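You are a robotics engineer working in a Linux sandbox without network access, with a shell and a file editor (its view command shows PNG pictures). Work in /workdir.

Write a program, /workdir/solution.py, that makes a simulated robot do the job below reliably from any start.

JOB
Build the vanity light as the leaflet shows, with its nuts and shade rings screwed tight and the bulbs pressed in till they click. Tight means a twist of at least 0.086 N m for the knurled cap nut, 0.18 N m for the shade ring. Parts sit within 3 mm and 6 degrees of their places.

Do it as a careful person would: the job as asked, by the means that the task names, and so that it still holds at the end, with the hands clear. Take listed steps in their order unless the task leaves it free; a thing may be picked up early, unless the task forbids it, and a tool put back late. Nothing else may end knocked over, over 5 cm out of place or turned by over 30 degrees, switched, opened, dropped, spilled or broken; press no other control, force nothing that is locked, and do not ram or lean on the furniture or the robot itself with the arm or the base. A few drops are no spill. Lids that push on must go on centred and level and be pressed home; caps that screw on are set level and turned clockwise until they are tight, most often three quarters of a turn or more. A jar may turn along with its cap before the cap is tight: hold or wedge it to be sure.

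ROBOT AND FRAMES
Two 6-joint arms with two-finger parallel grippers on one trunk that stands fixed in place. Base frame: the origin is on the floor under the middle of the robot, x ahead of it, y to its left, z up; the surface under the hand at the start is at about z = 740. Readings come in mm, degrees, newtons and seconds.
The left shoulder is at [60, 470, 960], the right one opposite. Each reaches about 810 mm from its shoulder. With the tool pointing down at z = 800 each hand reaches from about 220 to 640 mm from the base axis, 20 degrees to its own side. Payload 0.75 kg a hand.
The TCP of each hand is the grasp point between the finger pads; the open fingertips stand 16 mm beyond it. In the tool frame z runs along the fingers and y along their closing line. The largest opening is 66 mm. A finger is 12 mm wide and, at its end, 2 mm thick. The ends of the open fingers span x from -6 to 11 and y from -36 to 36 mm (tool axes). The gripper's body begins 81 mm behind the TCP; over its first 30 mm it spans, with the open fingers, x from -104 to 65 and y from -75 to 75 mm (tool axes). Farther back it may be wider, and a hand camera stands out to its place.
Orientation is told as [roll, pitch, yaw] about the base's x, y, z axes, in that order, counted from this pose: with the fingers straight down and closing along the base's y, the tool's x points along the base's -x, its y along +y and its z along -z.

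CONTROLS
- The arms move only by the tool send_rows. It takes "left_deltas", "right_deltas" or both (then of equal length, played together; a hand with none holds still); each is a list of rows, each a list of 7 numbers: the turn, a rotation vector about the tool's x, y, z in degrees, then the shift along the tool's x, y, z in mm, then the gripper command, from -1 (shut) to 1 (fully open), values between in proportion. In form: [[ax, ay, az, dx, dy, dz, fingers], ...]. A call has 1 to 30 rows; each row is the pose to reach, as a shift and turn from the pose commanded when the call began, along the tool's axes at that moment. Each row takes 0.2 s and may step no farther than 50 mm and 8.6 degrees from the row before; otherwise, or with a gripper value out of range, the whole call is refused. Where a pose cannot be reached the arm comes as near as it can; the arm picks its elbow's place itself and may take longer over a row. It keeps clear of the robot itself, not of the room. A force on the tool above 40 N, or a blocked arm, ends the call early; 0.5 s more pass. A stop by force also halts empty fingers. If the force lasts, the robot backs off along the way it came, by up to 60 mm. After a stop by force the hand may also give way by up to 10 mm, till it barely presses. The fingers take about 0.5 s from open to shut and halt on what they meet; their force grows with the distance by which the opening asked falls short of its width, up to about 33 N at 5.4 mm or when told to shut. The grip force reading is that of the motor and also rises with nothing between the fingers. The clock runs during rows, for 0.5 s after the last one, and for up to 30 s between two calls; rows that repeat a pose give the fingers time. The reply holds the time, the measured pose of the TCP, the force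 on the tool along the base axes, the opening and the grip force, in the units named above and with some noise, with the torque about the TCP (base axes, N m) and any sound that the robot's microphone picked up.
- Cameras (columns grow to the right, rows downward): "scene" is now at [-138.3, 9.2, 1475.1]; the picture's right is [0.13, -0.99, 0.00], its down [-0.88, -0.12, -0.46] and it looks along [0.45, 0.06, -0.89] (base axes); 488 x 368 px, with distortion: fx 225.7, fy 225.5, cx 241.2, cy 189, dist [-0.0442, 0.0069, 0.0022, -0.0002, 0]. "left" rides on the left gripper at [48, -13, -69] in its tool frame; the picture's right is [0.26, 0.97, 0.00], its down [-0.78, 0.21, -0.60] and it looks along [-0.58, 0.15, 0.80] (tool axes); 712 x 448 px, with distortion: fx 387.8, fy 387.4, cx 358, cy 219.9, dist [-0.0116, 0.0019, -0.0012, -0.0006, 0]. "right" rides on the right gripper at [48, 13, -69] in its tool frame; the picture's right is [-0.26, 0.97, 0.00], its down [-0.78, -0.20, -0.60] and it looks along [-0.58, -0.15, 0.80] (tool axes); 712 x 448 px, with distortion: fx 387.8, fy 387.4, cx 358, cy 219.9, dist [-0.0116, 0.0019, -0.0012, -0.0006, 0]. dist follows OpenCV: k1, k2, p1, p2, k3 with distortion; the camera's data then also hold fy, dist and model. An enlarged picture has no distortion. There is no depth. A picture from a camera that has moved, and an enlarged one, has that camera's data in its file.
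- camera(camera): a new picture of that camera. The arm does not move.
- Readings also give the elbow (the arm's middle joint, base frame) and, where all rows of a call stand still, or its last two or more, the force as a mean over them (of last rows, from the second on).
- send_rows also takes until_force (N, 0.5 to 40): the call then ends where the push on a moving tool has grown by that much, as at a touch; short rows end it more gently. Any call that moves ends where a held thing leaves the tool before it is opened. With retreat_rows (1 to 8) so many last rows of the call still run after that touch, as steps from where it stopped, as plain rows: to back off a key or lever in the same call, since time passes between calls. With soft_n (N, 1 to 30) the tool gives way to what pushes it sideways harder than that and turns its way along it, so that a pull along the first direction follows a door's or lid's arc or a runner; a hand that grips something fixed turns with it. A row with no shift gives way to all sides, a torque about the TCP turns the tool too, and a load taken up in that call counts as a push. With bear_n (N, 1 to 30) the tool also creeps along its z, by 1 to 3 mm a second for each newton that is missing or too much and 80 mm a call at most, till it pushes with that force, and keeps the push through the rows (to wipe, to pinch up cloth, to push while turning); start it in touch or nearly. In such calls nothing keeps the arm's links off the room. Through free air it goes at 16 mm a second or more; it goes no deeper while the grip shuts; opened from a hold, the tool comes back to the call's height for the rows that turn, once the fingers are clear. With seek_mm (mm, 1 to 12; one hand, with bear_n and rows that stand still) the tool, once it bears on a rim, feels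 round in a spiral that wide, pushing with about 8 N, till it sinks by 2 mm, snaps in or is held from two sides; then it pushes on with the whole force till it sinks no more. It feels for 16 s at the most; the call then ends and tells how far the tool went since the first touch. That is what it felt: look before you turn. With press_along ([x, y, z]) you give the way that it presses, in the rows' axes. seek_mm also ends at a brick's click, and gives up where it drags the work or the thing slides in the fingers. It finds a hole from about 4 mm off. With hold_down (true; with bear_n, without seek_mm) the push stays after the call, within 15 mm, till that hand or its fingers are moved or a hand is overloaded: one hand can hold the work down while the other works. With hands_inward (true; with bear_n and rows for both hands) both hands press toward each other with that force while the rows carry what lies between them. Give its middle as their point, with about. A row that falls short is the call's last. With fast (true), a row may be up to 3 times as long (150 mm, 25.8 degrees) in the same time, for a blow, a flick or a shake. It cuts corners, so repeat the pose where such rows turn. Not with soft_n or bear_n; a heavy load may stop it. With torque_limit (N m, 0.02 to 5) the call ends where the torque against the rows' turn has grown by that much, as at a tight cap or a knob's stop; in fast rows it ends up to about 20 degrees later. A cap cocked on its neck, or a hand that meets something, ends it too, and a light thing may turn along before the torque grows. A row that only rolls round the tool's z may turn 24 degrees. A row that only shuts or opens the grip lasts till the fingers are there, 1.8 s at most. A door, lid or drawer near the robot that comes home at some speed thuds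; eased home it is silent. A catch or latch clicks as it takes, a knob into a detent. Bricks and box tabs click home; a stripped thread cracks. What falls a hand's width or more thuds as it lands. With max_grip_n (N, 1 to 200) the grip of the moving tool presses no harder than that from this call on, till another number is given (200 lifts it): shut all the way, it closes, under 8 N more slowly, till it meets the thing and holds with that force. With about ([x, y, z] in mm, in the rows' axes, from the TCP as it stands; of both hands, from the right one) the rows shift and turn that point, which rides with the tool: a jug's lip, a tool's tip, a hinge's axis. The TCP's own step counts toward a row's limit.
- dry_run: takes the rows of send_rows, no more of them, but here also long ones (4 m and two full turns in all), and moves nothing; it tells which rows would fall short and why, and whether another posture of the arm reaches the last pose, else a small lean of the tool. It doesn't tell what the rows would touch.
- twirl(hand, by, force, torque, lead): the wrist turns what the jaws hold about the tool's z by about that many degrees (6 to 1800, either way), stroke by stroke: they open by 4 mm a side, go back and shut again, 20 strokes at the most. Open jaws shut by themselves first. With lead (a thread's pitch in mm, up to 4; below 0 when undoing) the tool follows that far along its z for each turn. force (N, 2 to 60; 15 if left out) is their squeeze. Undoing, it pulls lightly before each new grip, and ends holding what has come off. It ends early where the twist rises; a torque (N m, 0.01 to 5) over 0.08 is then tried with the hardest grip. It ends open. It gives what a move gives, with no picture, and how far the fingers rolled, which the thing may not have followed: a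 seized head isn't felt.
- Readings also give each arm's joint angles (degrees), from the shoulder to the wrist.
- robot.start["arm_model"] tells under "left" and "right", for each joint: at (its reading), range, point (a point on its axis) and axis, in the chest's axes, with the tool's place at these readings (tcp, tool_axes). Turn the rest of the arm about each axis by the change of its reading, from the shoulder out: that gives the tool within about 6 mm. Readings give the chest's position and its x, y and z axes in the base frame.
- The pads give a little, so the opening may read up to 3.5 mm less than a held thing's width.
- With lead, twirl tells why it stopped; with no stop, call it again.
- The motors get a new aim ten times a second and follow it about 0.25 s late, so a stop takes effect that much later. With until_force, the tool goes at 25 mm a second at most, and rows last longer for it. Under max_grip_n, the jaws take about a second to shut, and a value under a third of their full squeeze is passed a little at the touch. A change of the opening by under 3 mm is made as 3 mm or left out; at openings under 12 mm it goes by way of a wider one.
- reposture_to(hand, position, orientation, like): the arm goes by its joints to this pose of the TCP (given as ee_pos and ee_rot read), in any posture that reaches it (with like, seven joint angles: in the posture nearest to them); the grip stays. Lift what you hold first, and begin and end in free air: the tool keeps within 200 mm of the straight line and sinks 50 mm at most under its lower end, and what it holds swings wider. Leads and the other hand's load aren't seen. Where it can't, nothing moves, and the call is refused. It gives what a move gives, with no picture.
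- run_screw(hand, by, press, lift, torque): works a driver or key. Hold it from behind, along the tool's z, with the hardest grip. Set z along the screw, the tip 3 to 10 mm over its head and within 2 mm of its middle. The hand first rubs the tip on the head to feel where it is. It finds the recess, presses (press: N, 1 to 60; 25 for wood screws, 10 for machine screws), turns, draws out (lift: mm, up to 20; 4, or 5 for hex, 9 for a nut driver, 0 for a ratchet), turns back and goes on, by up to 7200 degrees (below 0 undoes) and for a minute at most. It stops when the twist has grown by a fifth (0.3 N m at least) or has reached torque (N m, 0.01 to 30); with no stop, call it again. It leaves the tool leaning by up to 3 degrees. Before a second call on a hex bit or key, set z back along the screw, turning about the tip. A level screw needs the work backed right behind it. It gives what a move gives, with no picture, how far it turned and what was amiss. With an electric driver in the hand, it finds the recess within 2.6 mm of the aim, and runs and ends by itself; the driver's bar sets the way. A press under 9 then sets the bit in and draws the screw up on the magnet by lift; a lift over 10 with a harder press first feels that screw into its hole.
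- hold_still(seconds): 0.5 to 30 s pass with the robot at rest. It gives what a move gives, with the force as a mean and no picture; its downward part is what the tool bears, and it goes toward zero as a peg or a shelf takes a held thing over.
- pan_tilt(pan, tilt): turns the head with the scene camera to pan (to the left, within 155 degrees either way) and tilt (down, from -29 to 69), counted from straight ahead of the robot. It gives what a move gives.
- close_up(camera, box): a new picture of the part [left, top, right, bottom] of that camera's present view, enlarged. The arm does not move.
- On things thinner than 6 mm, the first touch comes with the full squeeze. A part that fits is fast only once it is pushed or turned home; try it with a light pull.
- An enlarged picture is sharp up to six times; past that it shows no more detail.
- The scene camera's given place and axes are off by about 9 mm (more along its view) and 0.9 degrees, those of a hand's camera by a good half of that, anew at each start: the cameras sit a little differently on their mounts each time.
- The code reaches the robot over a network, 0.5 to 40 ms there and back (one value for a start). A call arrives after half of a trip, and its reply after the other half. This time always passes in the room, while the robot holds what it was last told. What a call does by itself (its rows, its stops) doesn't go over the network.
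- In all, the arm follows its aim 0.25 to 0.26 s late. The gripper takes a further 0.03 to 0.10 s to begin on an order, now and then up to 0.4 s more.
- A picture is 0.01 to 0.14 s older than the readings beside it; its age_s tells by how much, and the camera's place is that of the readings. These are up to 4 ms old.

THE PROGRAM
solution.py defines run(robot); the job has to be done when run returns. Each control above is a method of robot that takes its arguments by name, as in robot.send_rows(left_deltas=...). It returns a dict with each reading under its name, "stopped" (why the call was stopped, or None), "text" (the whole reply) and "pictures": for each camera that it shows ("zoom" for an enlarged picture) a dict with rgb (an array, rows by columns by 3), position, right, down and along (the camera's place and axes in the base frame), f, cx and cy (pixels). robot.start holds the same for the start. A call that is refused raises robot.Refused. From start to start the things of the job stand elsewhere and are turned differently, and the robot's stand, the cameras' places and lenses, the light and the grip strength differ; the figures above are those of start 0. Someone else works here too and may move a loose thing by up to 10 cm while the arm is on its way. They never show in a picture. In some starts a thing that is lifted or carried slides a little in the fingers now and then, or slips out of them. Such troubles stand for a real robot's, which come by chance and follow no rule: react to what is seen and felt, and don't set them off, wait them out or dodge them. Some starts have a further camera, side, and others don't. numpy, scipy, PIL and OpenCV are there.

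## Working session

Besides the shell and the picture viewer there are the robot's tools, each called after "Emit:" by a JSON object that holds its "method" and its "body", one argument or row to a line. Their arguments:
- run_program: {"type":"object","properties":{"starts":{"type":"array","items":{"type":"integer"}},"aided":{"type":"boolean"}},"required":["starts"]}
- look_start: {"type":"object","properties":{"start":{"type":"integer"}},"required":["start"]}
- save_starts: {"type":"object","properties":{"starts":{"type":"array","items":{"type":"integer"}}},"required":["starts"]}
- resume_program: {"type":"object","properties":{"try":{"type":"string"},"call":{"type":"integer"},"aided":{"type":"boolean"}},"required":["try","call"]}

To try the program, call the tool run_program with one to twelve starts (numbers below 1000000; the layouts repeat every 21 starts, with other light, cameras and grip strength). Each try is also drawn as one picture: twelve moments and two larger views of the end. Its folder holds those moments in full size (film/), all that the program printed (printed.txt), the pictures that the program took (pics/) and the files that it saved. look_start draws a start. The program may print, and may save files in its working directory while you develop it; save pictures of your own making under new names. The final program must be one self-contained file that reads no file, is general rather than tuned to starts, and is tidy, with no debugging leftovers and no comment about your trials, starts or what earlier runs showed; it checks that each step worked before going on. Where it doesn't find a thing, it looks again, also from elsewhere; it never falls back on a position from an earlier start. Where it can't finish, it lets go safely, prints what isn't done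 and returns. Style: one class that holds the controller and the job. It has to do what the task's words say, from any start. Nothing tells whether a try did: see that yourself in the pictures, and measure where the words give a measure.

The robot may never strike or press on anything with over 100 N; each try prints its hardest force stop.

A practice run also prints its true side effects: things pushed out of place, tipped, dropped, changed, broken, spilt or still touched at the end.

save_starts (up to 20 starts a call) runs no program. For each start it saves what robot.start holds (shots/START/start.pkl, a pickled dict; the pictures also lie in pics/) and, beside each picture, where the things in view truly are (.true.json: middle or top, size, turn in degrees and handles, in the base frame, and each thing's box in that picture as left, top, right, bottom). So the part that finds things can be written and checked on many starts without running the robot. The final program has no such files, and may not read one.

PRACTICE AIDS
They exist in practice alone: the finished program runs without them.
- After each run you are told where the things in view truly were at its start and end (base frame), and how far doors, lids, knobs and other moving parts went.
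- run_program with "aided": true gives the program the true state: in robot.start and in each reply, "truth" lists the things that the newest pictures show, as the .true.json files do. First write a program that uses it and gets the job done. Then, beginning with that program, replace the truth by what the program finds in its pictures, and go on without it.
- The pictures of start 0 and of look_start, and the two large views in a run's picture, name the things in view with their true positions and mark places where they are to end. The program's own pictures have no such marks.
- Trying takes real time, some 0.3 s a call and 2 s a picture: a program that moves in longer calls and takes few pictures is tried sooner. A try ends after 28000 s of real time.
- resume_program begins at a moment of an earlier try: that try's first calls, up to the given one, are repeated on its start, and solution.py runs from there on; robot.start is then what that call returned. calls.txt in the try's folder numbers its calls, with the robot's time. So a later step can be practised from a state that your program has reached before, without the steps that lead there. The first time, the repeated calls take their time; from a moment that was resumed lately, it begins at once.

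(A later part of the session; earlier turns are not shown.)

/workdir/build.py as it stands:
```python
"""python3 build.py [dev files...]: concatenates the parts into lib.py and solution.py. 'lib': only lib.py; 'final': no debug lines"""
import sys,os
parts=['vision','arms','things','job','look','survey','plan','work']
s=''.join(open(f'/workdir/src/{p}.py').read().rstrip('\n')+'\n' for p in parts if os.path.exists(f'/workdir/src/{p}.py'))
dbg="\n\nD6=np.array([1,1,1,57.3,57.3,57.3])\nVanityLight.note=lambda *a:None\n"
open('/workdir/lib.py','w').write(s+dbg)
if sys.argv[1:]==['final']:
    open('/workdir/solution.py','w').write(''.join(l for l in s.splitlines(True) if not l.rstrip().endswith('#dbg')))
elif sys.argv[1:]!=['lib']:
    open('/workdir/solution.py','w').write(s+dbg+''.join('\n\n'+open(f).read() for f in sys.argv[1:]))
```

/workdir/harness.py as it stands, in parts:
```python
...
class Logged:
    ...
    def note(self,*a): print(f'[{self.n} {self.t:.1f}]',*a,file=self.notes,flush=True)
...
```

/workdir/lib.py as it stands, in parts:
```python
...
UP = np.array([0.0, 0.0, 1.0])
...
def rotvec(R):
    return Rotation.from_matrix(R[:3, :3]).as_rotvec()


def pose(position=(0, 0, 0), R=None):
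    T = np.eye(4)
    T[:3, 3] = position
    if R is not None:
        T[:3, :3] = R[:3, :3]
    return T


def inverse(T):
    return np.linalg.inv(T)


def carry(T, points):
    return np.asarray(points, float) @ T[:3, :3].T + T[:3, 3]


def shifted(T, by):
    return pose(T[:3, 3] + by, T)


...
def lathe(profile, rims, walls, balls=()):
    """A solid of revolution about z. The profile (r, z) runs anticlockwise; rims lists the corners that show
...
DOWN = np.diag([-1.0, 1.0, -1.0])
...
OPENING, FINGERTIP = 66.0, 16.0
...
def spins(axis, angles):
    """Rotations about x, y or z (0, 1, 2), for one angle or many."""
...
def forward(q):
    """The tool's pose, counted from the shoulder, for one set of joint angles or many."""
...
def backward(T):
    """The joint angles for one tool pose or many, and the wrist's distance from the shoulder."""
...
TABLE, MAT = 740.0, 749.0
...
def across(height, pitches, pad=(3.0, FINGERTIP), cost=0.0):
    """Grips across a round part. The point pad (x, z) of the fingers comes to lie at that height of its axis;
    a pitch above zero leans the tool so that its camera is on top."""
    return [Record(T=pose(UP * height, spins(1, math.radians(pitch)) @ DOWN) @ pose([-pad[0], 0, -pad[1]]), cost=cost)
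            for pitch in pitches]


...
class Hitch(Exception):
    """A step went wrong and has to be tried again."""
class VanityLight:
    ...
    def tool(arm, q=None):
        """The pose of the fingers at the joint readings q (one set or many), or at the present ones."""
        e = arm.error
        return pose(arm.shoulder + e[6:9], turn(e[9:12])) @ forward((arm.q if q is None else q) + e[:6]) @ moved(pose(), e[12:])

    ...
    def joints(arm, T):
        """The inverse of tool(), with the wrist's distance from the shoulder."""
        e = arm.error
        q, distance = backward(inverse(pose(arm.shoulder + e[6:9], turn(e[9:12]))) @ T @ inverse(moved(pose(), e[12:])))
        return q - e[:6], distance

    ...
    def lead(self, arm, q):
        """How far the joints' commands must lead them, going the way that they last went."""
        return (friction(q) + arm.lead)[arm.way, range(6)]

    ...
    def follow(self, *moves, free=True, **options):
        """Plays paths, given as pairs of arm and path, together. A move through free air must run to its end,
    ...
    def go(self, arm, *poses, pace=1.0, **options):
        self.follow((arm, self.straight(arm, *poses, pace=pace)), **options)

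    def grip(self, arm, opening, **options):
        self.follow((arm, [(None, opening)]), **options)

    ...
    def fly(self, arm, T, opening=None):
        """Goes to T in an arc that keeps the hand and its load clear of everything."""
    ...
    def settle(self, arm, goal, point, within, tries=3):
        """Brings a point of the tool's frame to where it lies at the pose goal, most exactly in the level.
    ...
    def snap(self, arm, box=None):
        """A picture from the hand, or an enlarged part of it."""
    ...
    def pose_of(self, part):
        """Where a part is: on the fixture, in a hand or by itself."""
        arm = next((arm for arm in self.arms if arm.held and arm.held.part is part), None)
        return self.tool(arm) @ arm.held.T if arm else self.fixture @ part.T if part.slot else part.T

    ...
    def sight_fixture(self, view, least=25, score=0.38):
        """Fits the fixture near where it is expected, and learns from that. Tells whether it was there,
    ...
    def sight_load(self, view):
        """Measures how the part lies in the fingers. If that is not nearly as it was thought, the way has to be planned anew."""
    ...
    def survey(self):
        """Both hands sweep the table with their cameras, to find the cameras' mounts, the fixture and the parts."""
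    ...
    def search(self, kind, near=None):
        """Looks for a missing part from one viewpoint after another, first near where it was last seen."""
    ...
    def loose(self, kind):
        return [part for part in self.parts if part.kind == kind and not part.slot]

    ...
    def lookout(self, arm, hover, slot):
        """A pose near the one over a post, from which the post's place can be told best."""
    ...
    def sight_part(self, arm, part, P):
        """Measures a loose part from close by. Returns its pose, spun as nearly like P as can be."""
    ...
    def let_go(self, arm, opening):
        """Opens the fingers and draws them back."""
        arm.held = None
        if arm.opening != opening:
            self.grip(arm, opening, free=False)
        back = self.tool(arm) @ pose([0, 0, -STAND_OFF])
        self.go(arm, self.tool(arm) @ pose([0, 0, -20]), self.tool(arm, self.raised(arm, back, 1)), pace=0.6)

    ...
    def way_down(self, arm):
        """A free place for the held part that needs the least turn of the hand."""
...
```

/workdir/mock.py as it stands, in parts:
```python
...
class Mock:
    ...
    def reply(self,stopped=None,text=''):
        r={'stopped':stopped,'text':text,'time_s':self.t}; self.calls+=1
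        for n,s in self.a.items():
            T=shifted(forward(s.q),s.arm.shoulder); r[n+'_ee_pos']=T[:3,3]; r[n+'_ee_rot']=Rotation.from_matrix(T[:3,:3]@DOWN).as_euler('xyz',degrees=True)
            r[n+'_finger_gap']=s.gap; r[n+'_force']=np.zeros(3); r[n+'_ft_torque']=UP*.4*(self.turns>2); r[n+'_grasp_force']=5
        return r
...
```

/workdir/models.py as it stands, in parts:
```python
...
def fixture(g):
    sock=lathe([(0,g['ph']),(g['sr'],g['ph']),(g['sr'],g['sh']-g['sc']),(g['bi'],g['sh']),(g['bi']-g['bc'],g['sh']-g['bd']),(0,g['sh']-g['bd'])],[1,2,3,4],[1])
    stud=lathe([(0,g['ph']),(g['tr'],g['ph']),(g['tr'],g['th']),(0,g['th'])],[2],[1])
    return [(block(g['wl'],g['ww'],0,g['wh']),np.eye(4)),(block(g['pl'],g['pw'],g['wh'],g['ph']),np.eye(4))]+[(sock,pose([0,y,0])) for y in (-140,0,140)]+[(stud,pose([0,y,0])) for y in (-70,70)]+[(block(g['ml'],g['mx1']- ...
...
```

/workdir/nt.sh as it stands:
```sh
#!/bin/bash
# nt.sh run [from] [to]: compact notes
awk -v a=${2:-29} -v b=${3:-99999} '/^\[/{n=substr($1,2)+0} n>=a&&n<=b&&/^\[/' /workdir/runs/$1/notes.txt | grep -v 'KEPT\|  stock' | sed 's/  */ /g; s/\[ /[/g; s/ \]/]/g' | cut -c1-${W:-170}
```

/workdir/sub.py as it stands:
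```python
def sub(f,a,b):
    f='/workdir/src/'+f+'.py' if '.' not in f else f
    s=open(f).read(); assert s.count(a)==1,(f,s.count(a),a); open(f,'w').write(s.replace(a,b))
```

```bash
cd /workdir && W=140 ./nt.sh 019_start29 30 | grep -v 'settle\|hidden\|calib\|] grip' | cut -d' ' -f1,3- | awk '/PICK gasket/{f=1} f' | awk '/SEARCH/{s++; if(s>1) skip=1} /PICK|POST|DELIVER/{s=0;skip=0} !skip' | head -150
```

```text
[258 PICK gasket left cost 0.2 grip 0 [570.65 357.62 757.15] lean 0 d 528 q456 [-5. 61. 8.] to 0.0
[260 part 0.79 0.79 n185 [-2.37 1.05 1.85] axis [-0.01 -0. 1.] z 759.0
[262 gap 49.3 high -1.4
[263 DELIVER gasket cost 0.1 0.0 lean 0 d 504 q456 [-5. 65. -0.]
[265 load 0.68 n233 [0.74 -0.36 2.81 -1.7 2.66 0.82] at [3.67 -0.36 15.9] gap 23.4
[267 lower to 79.5: 82.7 [0.78 -0.02] [-1.2, 1.3, 9.0]
[272 seat 0.52 0.52 n119 [-3.18 1.9 63.18] tilt 0.4 want 55.5
[272 TRUE [443.0, 147.0, 824.0] tilt 40 est-true [-6.9 8.2 -9.8]
[274 POST gasket 0.0 left lean 0 d 509 q456 [-5. 67. -0.]
[276 pushed to 67.4 want 59.5 [2.8, -0.4, 17.5]
[277 HITCH the gasket is stuck on its socket
[279 POST gasket 0.0 left lean 0 d 504 q456 [-5. 66. 89.]
[281 pushed to 67.9 want 59.5 [-1.8, 1.6, 18.7]
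[282 HITCH the gasket is stuck on its socket
[284 POST gasket 0.0 left lean 0 d 508 q456 [-5. 67. 45.]
[286 pushed to 58.0 want 59.5 [-0.8, -1.5, 5.0]
[287 PICK gasket left cost 1.2 grip 2 [569.86 198.3 757.12] lean 10 d 547 q456 [-4. 55. -8.] to 140.0
[289 part 0.78 0.78 n182 [-1.06 0.64 1.39] axis [-0. -0. 1.] z 758.5
[291 gap 49.3 high -0.6
[292 DELIVER gasket cost 0.3 140.0 lean 10 d 396 q456 [-5. 41. -6.]
[294 load 0.69 n240 [-0.43 -0.58 1.74 -0.69 1.43 1.73] at [6.07 -0.57 16.08] gap 23.4
[299 lower to 79.5: 82.6 [0.05 140.08] [-1.3, 1.3, 9.6]
[304 seat 0.67 0.67 n153 [-0.04 -0.77 74.33] tilt 29.6 want 55.5
[304 TRUE [444.0, 289.0, 824.0] tilt 30 est-true [-4.4 2.6 1.1]
[306 POST gasket 140.0 left lean 0 d 436 q456 [-5. 58. -0.]
[308 pushed to 73.9 want 59.5 [0.4, -0.4, 20.9]
[309 HITCH the gasket is stuck on its socket
[311 POST gasket 140.0 left lean 0 d 431 q456 [-5. 57. 89.]
[313 pushed to 60.2 want 59.5 [0.4, 0.2, 5.7]
[314 PICK gasket left cost 4.0 grip 4 [579.16 280.18 748.03] lean 19 d 492 q456 [6. 34. -30.] to -140.0
[316 part 0.80 0.80 n203 [-11. -2.17 10.05] axis [-0.01 0. 1.] z 758.1
[318 gap 48.3 high -0.7
[319 DELIVER gasket cost 0.8 -140.0 lean 20 d 532 q456 [-6. 48. -1.]
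[321 load 0.65 n251 [0.95 -0.43 0.13 -1.06 1.49 0.48] at [9.19 -0.42 14.14] gap 23.4
[326 lower to 79.5: 82.0 [1.29 -140.95] [-9.3, 9.8, 3.7]
[331 seat 0.31 0.36 n78 [1.83 1.38 60.46] tilt 2.5 want 55.5
[331 TRUE [444.0, 9.0, 824.0] tilt 37 est-true [-3. 5.8 -12.5]
[333 POST gasket -140.0 left lean 4 d 594 q456 [-5. 83. -0.]
[337 pushed to 72.7 want 59.5 [3.2, -5.5, 14.6]
[338 STOPPED send_rows stopped in row 4 (left hand): the force on the tool passed its limit at 40 N (the readings are from after the 
[338 HITCH a move was stopped: stopped in row 4 (left hand): the force on the tool passed its limit at 40 N (the readings are from af
[342 fixture not seen 0.24 n183
[342 POST gasket -140.0 left lean 4 d 588 q456 [-5. 81. 90.]
[344 pushed to 69.8 want 59.5 [4.6, -4.5, 16.6]
[345 HITCH the gasket is stuck on its socket
[347 fixture not seen 0.37 n232
[349 fixture not seen 0.41 n631
[349 HITCH the fixture was not where it had been
[351 POST gasket -140.0 left lean 0 d 594 q456 [-5. 87. -0.]
[353 pushed to 75.1 want 59.5 [4.8, -5.7, 20.7]
[354 HITCH the gasket is stuck on its socket
[356 POST gasket -140.0 left lean 0 d 589 q456 [-5. 85. 90.]
[358 pushed to 80.5 want 59.5 [-2.5, 5.0, 29.4]
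[359 HITCH the gasket is stuck on its socket
[361 POST gasket -140.0 left lean 0 d 592 q456 [-5. 86. 45.]
[366 pushed to 58.4 want 59.5 [6.8, -8.2, 12.9]
[367 PICK shade left cost 1.5 grip 0 [534.54 477.74 751.4] lean 18 d 425 q456 [19. 42. -0.] to 0.0
[369 part 0.89 0.89 n150 [0.22 0.1 -2.65] axis [-0.01 -0. 1.] z 748.7
[371 gap 3.1 high -0.8
[372 DELIVER shade cost 0.8 0.0 lean 18 d 464 q456 [16. 58. -5.]
[374 load 0.72 n152 [-3.09 -3.54 0.46 1.49 2.05 0.23] at [2.26 43.51 55.82] gap 3.1
[378 lower to 74.0: 71.4 [-0.9 -0.18] [0.8, -1.2, 2.2]
[379 lower to 64.0: 62.5 [-0.81 -0.8] [0.7, -1.3, 2.5]
[380 lower to 58.5: 57.3 [-0.67 -1.3] [0.6, -1.5, 2.0]
[383 seat 0.88 0.93 n105 [-0.27 -1.11 56.52] tilt 0.6 want 59.5
[383 TRUE [436.0, 158.0, 822.0] tilt 0 est-true [-4.1 2.4 0.4]
[383 PICK shade left cost 1.6 grip 0 [366.31 478.14 750.73] lean 17 d 422 q456 [0. 62. -77.] to 140.0
[385 part 0.83 0.83 n154 [-0.38 -0.63 -2.07] axis [0. -0.01 1.] z 748.7
[387 gap 2.4 high 0.0
[388 DELIVER shade cost 0.9 140.0 lean 18 d 384 q456 [18. 49. -5.]
[390 load 0.71 n154 [0.9 -3.82 0.27 1.8 -0.41 0.02] at [5.91 43.32 56.56] gap 2.4
[392 lower to 74.0: 79.8 [-0.22 136.71] [-5.4, -1.5, 15.1]
[393 > send_rows the left tool went since the first touch: [-4.0, -0.4, -0.6]
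[393 sought 80.3 [-0.51 133.01]
[394 HITCH the shade did not go onto its post
[394 DELIVER shade cost 1.0 140.0 lean 20 d 364 q456 [21. 44. 1.]
[396 load 0.71 n151 [2.01 0.15 -0.67 -0.23 2.19 1.04] at [7.92 43.47 55.89] gap 2.4
[401 lower to 74.0: 84.1 [-1.22 131.54] [-3.7, 0.9, 4.8]
[402 > send_rows the left tool went since the first touch: [1.7, 4.7, -3.9]
[402 sought 82.0 [4.05 132.13]
[403 HITCH the shade did not go onto its post
[403 DELIVER shade cost 1.0 -140.0 lean 20 d 533 q456 [15. 62. 10.]
[405 load 0.76 n151 [1.98 0.23 -0.31 -0.08 2.2 0.98] at [9.9 43.71 55.58] gap 2.4
[410 lower to 74.0: 77.0 [-39.32 -134.92] [-4.8, 8.1, 0.1]
[411 lower to 64.0: 71.1 [-40.8 -138.04] [-6.2, 8.3, 5.2]
[412 STOPPED send_rows stopped in row 3 (left hand): it sank and bears again, or is held from two sides; the commanded pose is now th
[412 > send_rows the left tool went since the first touch: [-2.3, 2.1, -11.1]
[412 sought 61.8 [-43.09 -135.58]
[415 fixture not seen 0.21 n143
[415 seat 0.09 0.22 n96 [-0.94 0.25 52.61] tilt 1.9 want 59.5
[415 TRUE [382.0, 27.0, 798.0] tilt 59 est-true [46.6 -4.9 20.5]
[419 POST shade -140.0 left lean 0 d 594 q456 [-5. 87. -0.]
[422 pushed to 70.9 want 64.0 [6.9, -7.5, 0.0]
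[423 HITCH the shade is stuck on its socket
[425 POST shade -140.0 left lean 0 d 589 q456 [-5. 85. 90.]
[427 pushed to 58.3 want 64.0 [6.0, -5.4, 12.6]
[428 PICK shade right cost 11.8 grip 0 [607.23 -239.44 754.26] lean 18 d 526 q456 [19. 54. 10.] to [351.54 -131.5]
[433 part 0.83 0.83 n119 [3.32 0.34 -6.11] axis [-0.02 -0.01 1.] z 748.1
[435 gap 2.4 high -2.4
[436 DELIVER shade cost 11.1 [351.54 -131.5] lean 18 d 382 q456 [28. 36. -1.]
[438 load 0.70 n166 [0.56 -2.95 -1.06 1.09 0.59 0.07] at [3.79 44.24 52.5] gap 2.4
[439 put down [-0.07 -0.01 -0.3 -0.05 -0.02 0.4]
[441 PICK shade left cost 2.3 grip 0 [351.47 -131.51 749.] lean 18 d 546 q456 [-3. 48. 82.] to 140.0
[444 part 0.85 0.85 n156 [-0.14 -1.84 -0.71] axis [-0. 0.01 1.] z 748.3
[447 gap 0.0 high 2.2
[449 HITCH the fingers missed the shade
[449 PICK shade left cost 4.3 grip 1 [351.33 -133.35 748.29] lean 19 d 542 q456 [-5. 45. -92.] to 140.0
[451 part 0.10 0.11 n130 [-10.4 18. -1.96] axis [-0. 0.01 1.] z 746.3
[451 FORGET shade [351.33 -133.35 748.29]
[451 TRUE [376.0, -228.0, 766.0] tilt 0 est-true [-24.7 94.8 -0.8]
[451 HITCH the shade is not where it was
[451 SEARCH shade [351.33 -133.35 748.29] 0
[454 PICK shade right cost 11.8 grip 0 [373.94 -224.52 750.88] lean 17 d 518 q456 [1. 78. -86.] to [351.2 -131.86]
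[456 part 0.87 0.91 n108 [1.06 -0.13 -2.89] axis [0.01 0. 1.] z 748.0
[458 gap 2.4 high -1.3
[459 DELIVER shade cost 11.1 [351.2 -131.86] lean 18 d 381 q456 [28. 36. -1.]
[461 load 0.72 n169 [-1.84 -2.98 -0.54 0.96 1.57 0.06] at [2.49 44.11 54.44] gap 2.4
[462 put down [-0.65 -0.21 -0.41 -0.2 -0.24 0.47]
[464 PICK shade left cost 2.3 grip 0 [350.55 -132.06 749.] lean 18 d 546 q456 [-3. 48. 82.] to 140.0
[467 part 0.85 0.85 n154 [-0.01 1.27 -0.88] axis [-0. 0.01 1.] z 748.1
[471 gap 2.4 high -1.8
[472 DELIVER shade cost 0.8 140.0 lean 17 d 362 q456 [18. 43. 4.]
[474 load 0.70 n153 [-1. -4.25 -1.19 2.35 0.31 0.07] at [2.34 43.37 52.69] gap 2.4
[476 lower to 74.0: 78.6 [-0.76 139.03] [-6.0, -0.9, 16.2]
[477 > send_rows the left tool went since the first touch: [-4.4, 0.2, 1.8]
[477 sought 81.3 [-2.77 134.88]
[478 HITCH the shade did not go onto its post
[478 DELIVER shade cost 1.0 140.0 lean 20 d 358 q456 [22. 42. -0.]
[480 load 0.71 n153 [1.55 0.15 -0.52 -0.16 1.74 0.98] at [3.89 43.52 52.17] gap 2.4
[485 lower to 74.0: 87.7 [4.26 130.37] [-1.6, 0.8, 2.1]
[486 > send_rows the left tool went since the first touch: [-3.9, -11.2, -4.6]
[486 sought 81.6 [3.85 115.09]
[487 HITCH the shade did not go onto its post
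[487 DELIVER shade cost 1.0 140.0 lean 20 d 353 q456 [22. 39. -1.]
[489 load 0.71 n152 [0.5 -0.01 -0.08 0.04 0.58 0.12] at [4.39 43.5 52.1] gap 2.4
[494 lower to 74.0: 78.3 [-3.12 117.78] [-7.1, 1.5, 5.2]
[495 STOPPED send_rows stopped in row 3 (left hand): it sank and bears again, or is held from two sides; the commanded pose is now th
[495 > send_rows the left tool went since the first touch: [-3.0, -0.9, -4.4]
[495 sought 76.5 [-5.31 116.67]
[496 HITCH the shade did not go onto its post
[496 DELIVER shade cost 1.0 140.0 lean 20 d 351 q456 [22. 38. -1.]
[500 load 0.70 n154 [0.28 -0.1 -0.1 0.12 0.41 0.1] at [4.67 43.41 52.] gap 2.4
[505 lower to 74.0: 69.5 [-2.69 141.56] [2.2, -1.0, 1.4]
[506 lower to 64.0: 63.0 [-1.04 141.42] [-1.9, -3.6, 7.1]
[507 lower to 58.5: 59.8 [-1.21 139.8] [-5.6, -0.3, 14.9]
[510 seat 0.78 0.88 n97 [-0.31 0.22 60.15] tilt 8.7 want 59.5
[510 TRUE [440.0, 302.0, 826.0] tilt 9 est-true [-4.9 1.5 -0.1]
[510 PICK ring right cost 10.7 grip 9 [535.22 -4.66 750.39] lean 42 d 566 q456 [47. 47. 95.] to -140.0
[515 part 0.79 0.79 n231 [-1.24 -1.16 -0.09] axis [0.01 0.01 1.] z 750.3
[517 gap 44.1 high -0.0
```

```bash
cd /workdir && for s in 22 23 24 29 30 31 32; do echo "== $s: $(grep -h HITCH runs/019_start$s/notes.txt | sed 's/^\[\([0-9]*\) [0-9.]*\] HITCH the/\1/' | cut -c1-42 | tr '\n' ';')"; done; echo; grep -h 'lower to 42\|sought' runs/019_start*/notes.txt runs/018_start*/notes.txt | sed 's/  */ /g' | cut -d' ' -f3-9 | tr '\n' ';'; echo; W=140 ./nt.sh 019_start22 30 | grep -v 'settle\|hidden\|calib\|] grip' | cut -d' ' -f1,2,3- | awk '/PICK gasket/{f=1} f' | head -150 | grep -v ' part \| load \|lower to [67]4\|DELIVER'
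```

```text
== 22: 56 nut lies otherwise in the fingers;269 gasket slipped out of the fingers;282 gasket slipped out of the fingers;307 gasket slipped out of the fingers;317 gasket slipped out of the fingers;340 gasket is stuck on its socket;383 gasket is stuck on its socket;
== 23: 186 fingers missed the cup;194 fingers missed the cup;221 cup is stuck on its socket;229 cup is stuck on its socket;237 cup is stuck on its socket;245 cup is stuck on its socket;253 cup is stuck on its socket;261 cup is stuck on its socket;269 cup is stuck on its socket;277 cup is stuck on its socket;285 cup is stuck on its socket;293 cup is stuck on its socket;301 cup is stuck on its socket;309 cup is stuck on its socket;317 cup is stuck on its socket;
== 24: 59 nut lies otherwise in the fingers;61 nut lies otherwise in the fingers;252 cup is not where it was;280 gasket slipped out of the fingers;317 gasket slipped out of the fingers;333 gasket is not where it was;[368 533.8] HITCH a gasket was not found;388 gasket is stuck on its socket;401 gasket slipped out of the fingers;445 gasket is not where it was;[476 682.9] HITCH no gasket can be reached;[511 726.1] HITCH a gasket was not found;[524 748.3] HITCH no gasket can be reached;[559 792.2] HITCH a gasket was not found;[593 838.8] HITCH a gasket was not found;[626 883.9] HITCH a gasket was not found;[657 927.0] HITCH a gasket was not found;700 gasket lies otherwise in the fingers;702 gasket lies otherwise in the fingers;
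== 29: 277 gasket is stuck on its socket;282 gasket is stuck on its socket;309 gasket is stuck on its socket;[338 482.4] HITCH a move was stopped: stop;345 gasket is stuck on its socket;349 fixture was not where it had been;354 gasket is stuck on its socket;359 gasket is stuck on its socket;394 shade did not go onto its post;403 shade did not go onto its post;423 shade is stuck on its socket;449 fingers missed the shade;451 shade is not where it was;478 shade did not go onto its post;487 shade did not go onto its post;496 shade did not go onto its post;625 ring is not where it was;[661 962.5] HITCH a ring was not found;[690 998.0] HITCH a ring was not found;[721 1035.1] HITCH a ring was not found;[751 1070.9] HITCH a ring was not found;[783 1108.7] HITCH a ring was not found;[815 1146.1] HITCH a ring was not found;[844 1179.3] HITCH a ring was not found;[875 1215.5] HITCH a ring was not found;[907 1253.5] HITCH a ring was not found;[939 1290.2] HITCH a ring was not found;[969 1326.2] HITCH a ring was not found;[997 1360.3] HITCH a ring was not found;[1027 1397.3] HITCH a ring was not found;[1059 1435.3] HITCH a ring was not found;
== 30: 269 gasket is stuck on its socket;274 gasket is stuck on its socket;305 fingers missed the gasket;332 gasket is stuck on its socket;342 gasket is not where it was;[377 518.1] HITCH a gasket was not found;[410 563.6] HITCH a gasket was not found;440 gasket is not where it was;[475 652.0] HITCH a gasket was not found;[506 694.0] HITCH a gasket was not found;[536 735.4] HITCH a gasket was not found;[566 775.3] HITCH a gasket was not found;[596 817.0] HITCH a gasket was not found;[628 860.4] HITCH a gasket was not found;[658 901.7] HITCH a gasket was not found;
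== 31: 68 fingers missed the nut;70 nut is not where it was;308 gasket slipped out of the fingers;340 gasket is stuck on its socket;345 gasket is stuck on its socket;353 gasket is stuck on its socket;376 gasket slipped out of the fingers;416 gasket is not where it was;452 gasket is not where it was;[485 675.5] HITCH a gasket was not found;[516 720.1] HITCH a gasket was not found;[546 762.6] HITCH a gasket was not found;599 gasket is stuck on its socket;615 shade did not go onto its post;624 shade did not go onto its post;640 shade is stuck on its socket;645 shade is stuck on its socket;650 shade is stuck on its socket;655 shade is stuck on its socket;663 shade is stuck on its socket;668 shade is stuck on its socket;673 shade is stuck on its socket;678 shade is stuck on its socket;684 shade is stuck on its socket;688 fixture was not where it had been;695 shade is stuck on its socket;701 shade is stuck on its socket;706 shade is stuck on its socket;
== 32: 121 fingers missed the nut on its post;128 fingers missed the nut on its post;136 fingers missed the nut on its post;142 fingers missed the nut on its post;[223 288.3] HITCH a nut was not found;[289 346.6] HITCH a nut was not found;[356 405.5] HITCH a nut was not found;[423 464.2] HITCH a nut was not found;[491 524.4] HITCH a nut was not found;[557 580.8] HITCH a nut was not found;[622 633.5] HITCH a nut was not found;[690 691.3] HITCH a nut was not found;[759 751.9] HITCH a nut was not found;[825 808.0] HITCH a nut was not found;[891 863.6] HITCH a nut was not found;

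lower to 42.0: 48.1 [ 1.91 68.98];sought 42.0 [ 1.06 69.6 ];lower to 42.0: 43.4 [ 0.08 -69.46];sought 60.2 [0.51 1.39];lower to 42.0: 43.9 [ 0.76 69.76];lower to 42.0: 44.2 [ -0.67 -69.85];sought 16.5 [-0.69 -0.16];lower to 42.0: 46.7 [ 0.25 -69.2;lower to 42.0: 49.2 [ 1.49 68.84];sought 43.9 [ 0.34 69.68];sought 15.9 [0.13 0.81];lower to 42.0: 45.9 [ 0.16 -69.92];lower to 42.0: 43.3 [-0.39 70.29] [-1.1,;sought 80.3 [ -0.51 133.01];sought 82.0 [ 4.05 132.13];sought 61.8 [ -43.09 -135.58];sought 81.3 [ -2.77 134.88];sought 81.6 [ 3.85 115.09];sought 76.5 [ -5.31 116.67];lower to 42.0: 43.0 [ 0.14 -70.54];lower to 42.0: 44.6 [ 0.2 69.53];lower to 42.0: 45.5 [ 1.58 70.29];lower to 42.0: 44.2 [ 0.7 -70.86];sought 37.9 [ 1.01 -141.84];sought 72.3 [ -2.25 -149.45];sought 73.7 [ -0.44 -141.28];lower to 42.0: 47.2 [ 3.85 69.84];sought 42.1 [ 1.3 69.93];lower to 42.0: 46.9 [ 0.18 -70.76];sought 15.6 [-2. 2.69];lower to 42.0: 49.7 [ 1.94 -69.01];lower to 42.0: 47.8 [ 1.32 69.31];lower to 42.0: 43.5 [ 0.36 69.05];lower to 42.0: 43.9 [ -0.76 -68.95];sought 39.3 [ 0.64 -2.23];sought 71.4 [-1.96 -6.32];sought 75.4 [-2.04 -2.89];sought 67.5 [-3.4 -2.12];sought 59.4 [-0.94 -2.66];sought 56.3 [-0.38 4.23];sought 70.5 [-1.06 -1.59];
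[257 381.2] PICK gasket left cost 0.3 grip 2 [583.48 267.6 755.84] lean 9 d 531 q456 [2. 55. -0.] to 0.0
[261 385.7] felt 49.7 z 756.4
[264 389.1] felt 49.7 z 756.1
[267 392.6] gap 49.3 high 3.8
[268 394.4] STOPPED send_rows stopped in row 5 (left hand): the held thing left the tool; the commanded pose is now the measured one
[269 395.9] FORGET gasket [581.36 268.25 769.21]
[269 395.9] TRUE [575.0, 274.0, 761.0] tilt 8 est-true [6.4 -5.8 10.2]
[269 395.9] HITCH the gasket slipped out of the fingers
[269 395.9] SEARCH gasket [581.36 268.25 769.21] 0
[273 399.0] PICK gasket left cost 0.4 grip 2 [583.82 346.96 756.11] lean 10 d 507 q456 [-0. 51. 9.] to 0.0
[277 404.0] felt 49.7 z 757.3
[280 407.7] gap 48.2 high 4.1
[281 409.5] STOPPED send_rows stopped in row 5 (left hand): the held thing left the tool; the commanded pose is now the measured one
[282 411.0] FORGET gasket [582.87 348.29 770.35]
[282 411.0] TRUE [572.0, 355.0, 759.0] tilt 0 est-true [10.9 -6.7 13.3]
[282 411.0] HITCH the gasket slipped out of the fingers
[282 411.0] SEARCH gasket [582.87 348.29 770.35] 0
[286 414.2] PICK gasket left cost 0.3 grip 0 [581.93 348.18 757.71] lean 0 d 540 q456 [2. 67. -3.] to 0.0
[290 419.1] felt 49.7 z 755.0
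[293 422.7] felt 49.7 z 754.6
[296 426.2] felt 49.7 z 754.5
[299 429.7] felt 49.7 z 754.4
[302 433.2] felt 49.7 z 759.0
[305 436.8] gap 48.6 high 5.4
[306 438.7] STOPPED send_rows stopped in row 6 (left hand): the held thing left the tool; the commanded pose is now the measured one
[307 440.2] FORGET gasket [583.49 348.14 773.62]
[307 440.2] TRUE [573.0, 355.0, 759.0] tilt 0 est-true [10.4 -6.9 16.6]
[307 440.2] HITCH the gasket slipped out of the fingers
[307 440.2] SEARCH gasket [583.49 348.14 773.62] 0
[311 443.3] PICK gasket left cost 0.2 grip 0 [581.23 348.16 758.46] lean 0 d 538 q456 [2. 66. -3.] to 0.0
[315 448.2] gap 48.6 high -1.6
[316 450.8] STOPPED send_rows stopped in row 9 (left hand): the held thing left the tool; the commanded pose is now the measured one
[317 452.3] FORGET gasket [582.27 347.01 777.29]
[317 452.3] TRUE [573.0, 355.0, 759.0] tilt 0 est-true [9.3 -8. 20.3]
[317 452.3] HITCH the gasket slipped out of the fingers
[317 452.3] SEARCH gasket [582.27 347.01 777.29] 0
[321 455.4] PICK gasket left cost 0.2 grip 0 [581.86 347.95 758.64] lean 0 d 538 q456 [2. 66. -3.] to 0.0
[325 460.2] gap 48.2 high -3.1
[330 467.1] lower to 79.5: 83.3 [1.46 -0.03] [0.0, 0.7, 13.5]
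[335 474.4] seat 0.61 0.61 n151 [-0.01 0.06 73.82] tilt 25.4 want 55.5
[335 474.4] TRUE [441.0, 151.0, 823.0] tilt 26 est-true [6.8 -5.5 1.6]
[337 475.5] POST gasket 0.0 left lean 0 d 519 q456 [2. 72. -0.]
[339 478.3] pushed to 75.5 want 59.5 [-0.5, 2.3, 19.4]
[340 479.6] HITCH the gasket is stuck on its socket
[342 481.4] POST gasket 0.0 left lean 0 d 514 q456 [2. 71. 89.]
[345 485.1] pushed to 60.1 want 59.5 [3.1, -2.4, 12.8]
[346 486.4] PICK gasket left cost 0.4 grip 2 [585.08 266.18 756.56] lean 8 d 536 q456 [2. 57. -1.] to 140.0
[350 491.1] gap 49.0 high -1.8
[356 498.4] lower to 79.5: 81.9 [0.09 139.94] [-1.3, 1.5, 7.7]
[361 506.5] seat 0.77 0.82 n95 [0.06 0.85 58.47] tilt 1.8 want 55.5
[361 506.5] TRUE [441.0, 292.0, 807.0] tilt 0 est-true [7.5 -5.2 2.5]
[361 506.5] PICK gasket left cost 1.5 grip 4 [581.36 187.33 756.79] lean 20 d 527 q456 [-0. 43. 4.] to -140.0
[365 510.8] gap 48.2 high -0.5
[373 519.9] lower to 79.5: 81.2 [0.97 -140.19] [1.0, -2.2, 8.2]
[378 527.6] seat 0.73 0.73 n126 [-0.14 0.09 74.5] tilt 27.9 want 55.5
[378 527.6] TRUE [441.0, 11.0, 824.0] tilt 29 est-true [4.9 -5.1 1.3]
[380 529.0] POST gasket -140.0 left lean 6 d 593 q456 [2. 84. -0.]
[382 531.7] pushed to 77.2 want 59.5 [4.8, -6.7, 16.0]
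[383 533.1] HITCH the gasket is stuck on its socket
[385 534.8] POST gasket -140.0 left lean 6 d 588 q456 [2. 82. 90.]
[387 537.6] pushed to 62.2 want 59.5 [2.7, -2.9, 13.1]
[388 538.9] PICK ring left cost 13.7 grip 8 [596.16 78.47 748.14] lean 35 d 547 q456 [-19. 32. 33.] to [336.04 73.94]
[392 544.7] gap 44.3 high 0.7
[396 550.6] put down [-0.61 0.42 1.26 -0.02 0.1 0.]
[398 552.9] PICK ring left cost 15.9 grip 8 [580.41 16.53 748.13] lean 35 d 568 q456 [2. 34. -1.] to [337.3 180.8]
[402 558.9] gap 43.9 high 0.1
[406 564.4] put down [0.46 -0.42 1.2 -0.14 -0.24 0.54]
[408 566.7] PICK shade left cost 1.6 grip 1 [379.81 469.59 751.65] lean 17 d 438 q456 [-1. 68. 84.] to 0.0
[413 572.9] gap 3.6 high -0.5
[419 582.3] STOPPED send_rows stopped in row 3 (left hand): it sank and bears again, or is held from two sides; the commanded pose is now th
[419 582.3] > send_rows the left tool went since the first touch: [-1.0, 1.5, -17.1]
[419 582.3] sought 60.2 [0.51 1.39]
[422 584.6] seat 0.62 0.92 n61 [0.45 0.18 59.5] tilt 1.3 want 59.5
[422 584.6] TRUE [440.0, 152.0, 826.0] tilt 0 est-true [7.3 -6.1 -0.6]
[422 584.6] PICK shade left cost 1.6 grip 1 [548.01 467.35 752.26] lean 19 d 439 q456 [-23. 48. 3.] to 140.0
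[428 590.6] gap 2.9 high 1.0
[437 600.2] lower to 58.5: 60.1 [1.76 140.27] [0.2, 1.6, 7.1]
[440 602.4] seat 0.59 0.87 n63 [0.99 -0.35 61.74] tilt 0.5 want 59.5
[440 602.4] TRUE [442.0, 291.0, 826.0] tilt 0 est-true [7.5 -5.4 1.6]
[440 602.4] PICK shade right cost 1.7 grip 1 [561.19 -186.18 755.54] lean 20 d 527 q456 [-18. 57. -8.] to -140.0
[447 610.0] gap 3.2 high 0.1
[457 619.8] lower to 58.5: 61.1 [-0.99 -137.99] [-0.3, 2.1, 7.5]
[460 622.0] seat 0.77 0.85 n104 [-0.05 -1.12 60.86] tilt 0.4 want 59.5
[460 622.0] TRUE [441.0, 11.0, 826.0] tilt 0 est-true [3.8 -7.5 0.8]
[460 622.0] PICK ring left cost 0.1 grip 0 [335.55 74.68 749.] lean 0 d 484 q456 [2. 57. -4.] to 0.0
[465 630.2] gap 44.6 high 0.2
[471 636.8] lower to 70.0: 73.4 [0.09 -0.31] [-9.4, 5.7, 7.8]
[475 641.4] POST ring 0.0 left lean 0 d 511 q456 [2. 69. -160.]
[487 677.4] STOPPED send_rows stopped in row 29 (left hand): the torque grew by the amount asked; the commanded pose is now the measured one
[493 683.7] POST ring 0.0 left lean 0 d 513 q456 [2. 69. -25.]
[499 690.4] PICK ring left cost 0.1 grip 0 [337.88 180.79 749.] lean 0 d 403 q456 [2. 46. 4.] to 140.0
[503 694.8] gap 43.9 high -1.5
[509 701.9] lower to 70.0: 73.2 [0.1 139.98] [-3.3, 0.8, 10.8]
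[513 706.6] POST ring 140.0 left lean 0 d 436 q456 [2. 59. -160.]
[527 743.2] STOPPED send_rows stopped in row 29 (left hand): the torque grew by the amount asked; the commanded pose is now the measured one
[533 749.6] POST ring 140.0 left lean 0 d 438 q456 [2. 58. -25.]
[540 757.2] PICK ring right cost 6.2 grip 8 [579.65 -63.46 748.47] lean 35 d 549 q456 [32. 33. -48.] to -140.0
[547 765.5] gap 43.6 high -0.9
[553 772.5] lower to 70.0: 72.0 [-0.85 -139.91] [-10.8, -16.6, 6.2]
[558 779.6] POST ring -140.0 left lean 5 d 589 q456 [2. 82. -160.]
[573 806.6] POST ring -140.0 left lean 5 d 588 q456 [2. 81. -160.]
[582 826.9] STOPPED send_rows stopped in row 20 (left hand): the torque grew by the amount asked; the commanded pose is now the measured one
[588 832.2] POST ring -140.0 left lean 4 d 593 q456 [2. 83. -25.]
[597 841.3] PICK bulb left cost 5.3 grip 3 [495.38 662.86 750.28] lean 47 d 401 q456 [-67. 52. -44.] to -140.0
```

```bash
cd /workdir && cat sub.py && cp -r src old/src_019 && python3 - <<'E'
from sub import sub
sub('job','''            if reply["stopped"] or arm.aim is None:
                arm.aim, arm.sure = arm.q, False
''','''            if reply["stopped"] or arm.aim is None:
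                arm.aim, arm.sure = arm.q, False
            elif re.search(arm.name + " (hand out of reach|tool went since)", reply["text"]):
                arm.aim, arm.sure = arm.q + self.lead(arm, arm.q), False
''')
sub('job','''                if free:
                    raise Hitch("a move was stopped: " + self.reply["stopped"])
                return
        for arm, _ in moves:
            if free and arm.sure and self.joints(arm, self.tool(arm))[1] < 550:
                surprise = np.clip(arm.aim - arm.q - self.lead(arm, arm.q), -0.006, 0.006)
                arm.lead[arm.way, range(6)] += 0.15 * surprise * arm.asked
''','''                if free:
                    raise Hitch("a move was stopped: " + self.reply["stopped"])
                return
        for arm, _ in moves if free else ():
            surprise = arm.aim - arm.q - self.lead(arm, arm.q)
            arm.sure = arm.sure and (abs(surprise * arm.asked) < LOST).all()
            if not arm.sure: self.note('    UNSURE', np.degrees(surprise))  #dbg
            if arm.sure and self.joints(arm, self.tool(arm))[1] < 550:
                arm.lead[arm.way, range(6)] += 0.15 * np.clip(surprise, -0.006, 0.006) * arm.asked
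''')
sub('arms','OPENING, FINGERTIP','LOST = np.radians([1.0, 2.2, 2.2, 1.5, 1.5, 2.0])\nOPENING, FINGERTIP')
sub('vision','UP = np.array([0.0, 0.0, 1.0])','cv2.setNumThreads(1)\nUP = np.array([0.0, 0.0, 1.0])')
sub('things','PEG = lathe([(0, 0), (24.7, 0), (24.7, 8), (15.5, 8), (15.5, 12), (0, 12)], [], [])','PEG = lathe([(0, 0), (20.5, 0), (20.5, 8), (15.3, 8), (15.3, 14), (0, 14)], [], [])')
E
cat > g5.py <<'E'
import os
class Dev(VanityLight):
    def tr(self,tag,arm,c=None):
        tips=carry(self.tool(arm),[4,0,16]); c=tips if c is None else c
        L=[t for t in self.robot.__dict__.get('truth',[]) if 'gasket' in t['name']]
        t=min(L,key=lambda t:np.linalg.norm((c-t['centre'])[:2])) if L else dict(centre=None,tilt=None)
        self.note('  %s tips %s gap %.1f F %.1f'%(tag,tips.round(1),arm.gap,self.reply[arm.name+'_grasp_force']),t['centre'],'t',t['tilt'])
        return t
    def take(self,arm,part,how,h):
        bearing=math.atan2(*(part.T[:3,3]-arm.shoulder)[1::-1])
        P=pose(part.T[:3,3],spins(2,bearing)); grip=across(h,[5],(4.2,16))[0].T
        self.fly(arm,P@grip@pose([0,0,-60]),63)
        P=self.sight_part(arm,part,P); P[2,3]=(P[2,3]-1+(757 if h<-1 else 749))/2; P=pose(P[:3,3],spins(2,bearing))
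        T=P@grip
        self.go(arm,T@pose([0,0,-32]),T,pace=0.5,free=False); self.settle(arm,T,[3,0,16],1.5,tries=2)
        if self.tool(arm)[2,3]-T[2,3]>1.0: self.go(arm,shifted(T,-UP),pace=0.2,free=False)
        self.tr('down',arm)
        ask,force={'A':(47.5,200),'D':(46,200),'B':(0,200),'C':(0,1)}[how]
        self.grip(arm,ask,max_grip_n=force,free=False); self.follow((arm,[(None,None)]*3),free=False); self.tr('shut',arm)
        held=inverse(self.tool(arm))@P; held[1,3]=0; T=self.tool(arm)
        for z in (9,24):
            self.go(arm,shifted(T,UP*z),pace=0.05 if z<10 else 0.2,free=False); t=self.tr('lift %d'%z,arm)
        if how=='B':
            self.grip(arm,0,max_grip_n=1,free=False); self.tr('eased',arm)
            self.follow((arm,[(None,None)]*8),free=False); t=self.tr('eased2',arm)
        self.snap(arm); t=self.tr('seen',arm)
        if t['centre'][2]<765: self.grip(arm,60,max_grip_n=200,free=False); part.T=pose(np.array(t['centre'])-[0,0,2]+self.off); raise Hitch('LOST')
        arm.held=Record(part=part,T=held,early=False,misses=0,doubted=False)
    def feel_loads(self): pass
    def main(self):
        self.note(str({k:v for k,v in os.environ.items() if 'THREAD' in k}))
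        t0=time.process_time(); self.survey(); self.note('cpu',time.process_time()-t0)
        arm=self.arms[0]; num=int(os.getcwd().split('start')[-1]); how='ABCDAB'[num%6]
        if num==26: self.map_body(arm)
        for part,slot in zip(sorted(self.loose('gasket'),key=lambda p:p.T[1,3]),[s for s in self.slots if s.kind=='gasket']):
          try:
            self.note('TRIAL',how); self.off=np.zeros(3)
            self.take(arm,part,how,-4)
            if slot.y>=0:
                goal=pose(carry(self.fixture,[-92,60+slot.y,0])*[1,1,0]+[0,0,749]); goal=self.way_down(arm).goal
                self.fly(arm,shifted(goal,UP*25)@inverse(arm.held.T)); self.tr('carried',arm)
                self.go(arm,shifted(goal,UP*4)@inverse(arm.held.T),pace=0.3,free=False); arm.held=None
                self.grip(arm,60,max_grip_n=200,free=False); self.let_go(arm,60); part.T=goal; self.tr('laid',arm,goal[:3,3])
                self.note('FROM MAT'); self.take(arm,part,how,0)
            spun=pose(R=spins(2,math.atan2(*(carry(self.fixture,[0,slot.y,0])-arm.shoulder)[1::-1])))
            at=lambda z:self.fixture@pose([0,slot.y,z],spun)@inverse(arm.held.T)
            self.fly(arm,self.lookout(arm,at(88),slot)); view=self.snap(arm); self.tr('over',arm)
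            self.sight_load(view); self.sight_fixture(view)
            hover=at(88); self.go(arm,shifted(hover,UP*12),hover,pace=0.6); self.settle(arm,hover,arm.held.T[:3,3],1.0); self.tr('hover',arm)
            for z in (76,66):
                self.go(arm,at(z),pace=0.12,free=False); self.note('  at',(inverse(self.fixture)@self.pose_of(part))[:3,3],self.reply['left_force']); self.tr('low',arm)
            self.snap(arm)
            arm.held=None; self.grip(arm,60,max_grip_n=200,free=False); self.tr('open',arm)
            part.T,part.slot,slot.part,slot.done=pose([0,slot.y,34]),slot,part,True
            self.let_go(arm,arm.opening); self.snap(arm); self.tr('END',arm,carry(self.fixture,[0,slot.y,0]))
          except Hitch as e:
            self.note('HITCH',e); arm.held=None; self.grip(arm,60,max_grip_n=200,free=False)
    def map_body(self,arm):
        out=[]
        for lean in (0,27,50):
          for spin in (0,2.5):
            for z in (765,860):
              for x in (240,270,300,330):
                P=[]
                for y in range(150,-260,-25):
                    p=np.array([x,y,z]); b=math.atan2(*(p-arm.shoulder)[1::-1]); T=pose(p,spins(2,b)@spins(1,-math.radians(lean))@spins(2,spin)@DOWN)
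                    q,d=backward(shifted(T,-arm.shoulder))
                    if d<595: P.append((T,q))
                back=inverse(shifted(forward(arm.aim),arm.shoulder))
                rows=[[*np.degrees(rotvec(back@T)),*(back@T)[:3,3],1] for T,_ in P]
                try: out.append((lean,spin,z,x,P,self.robot.r.dry_run(left_deltas=rows)['text']))
                except self.robot.Refused as e: out.append((lean,spin,z,x,P,'REFUSED '+str(e)))
        pickle.dump(out,open('body.pkl','wb'))
E
python3 build.py g5.py harness.py
```

```text
def sub(f,a,b):
    f='/workdir/src/'+f+'.py' if '.' not in f else f
    s=open(f).read(); assert s.count(a)==1,(f,s.count(a),a); open(f,'w').write(s.replace(a,b))
```

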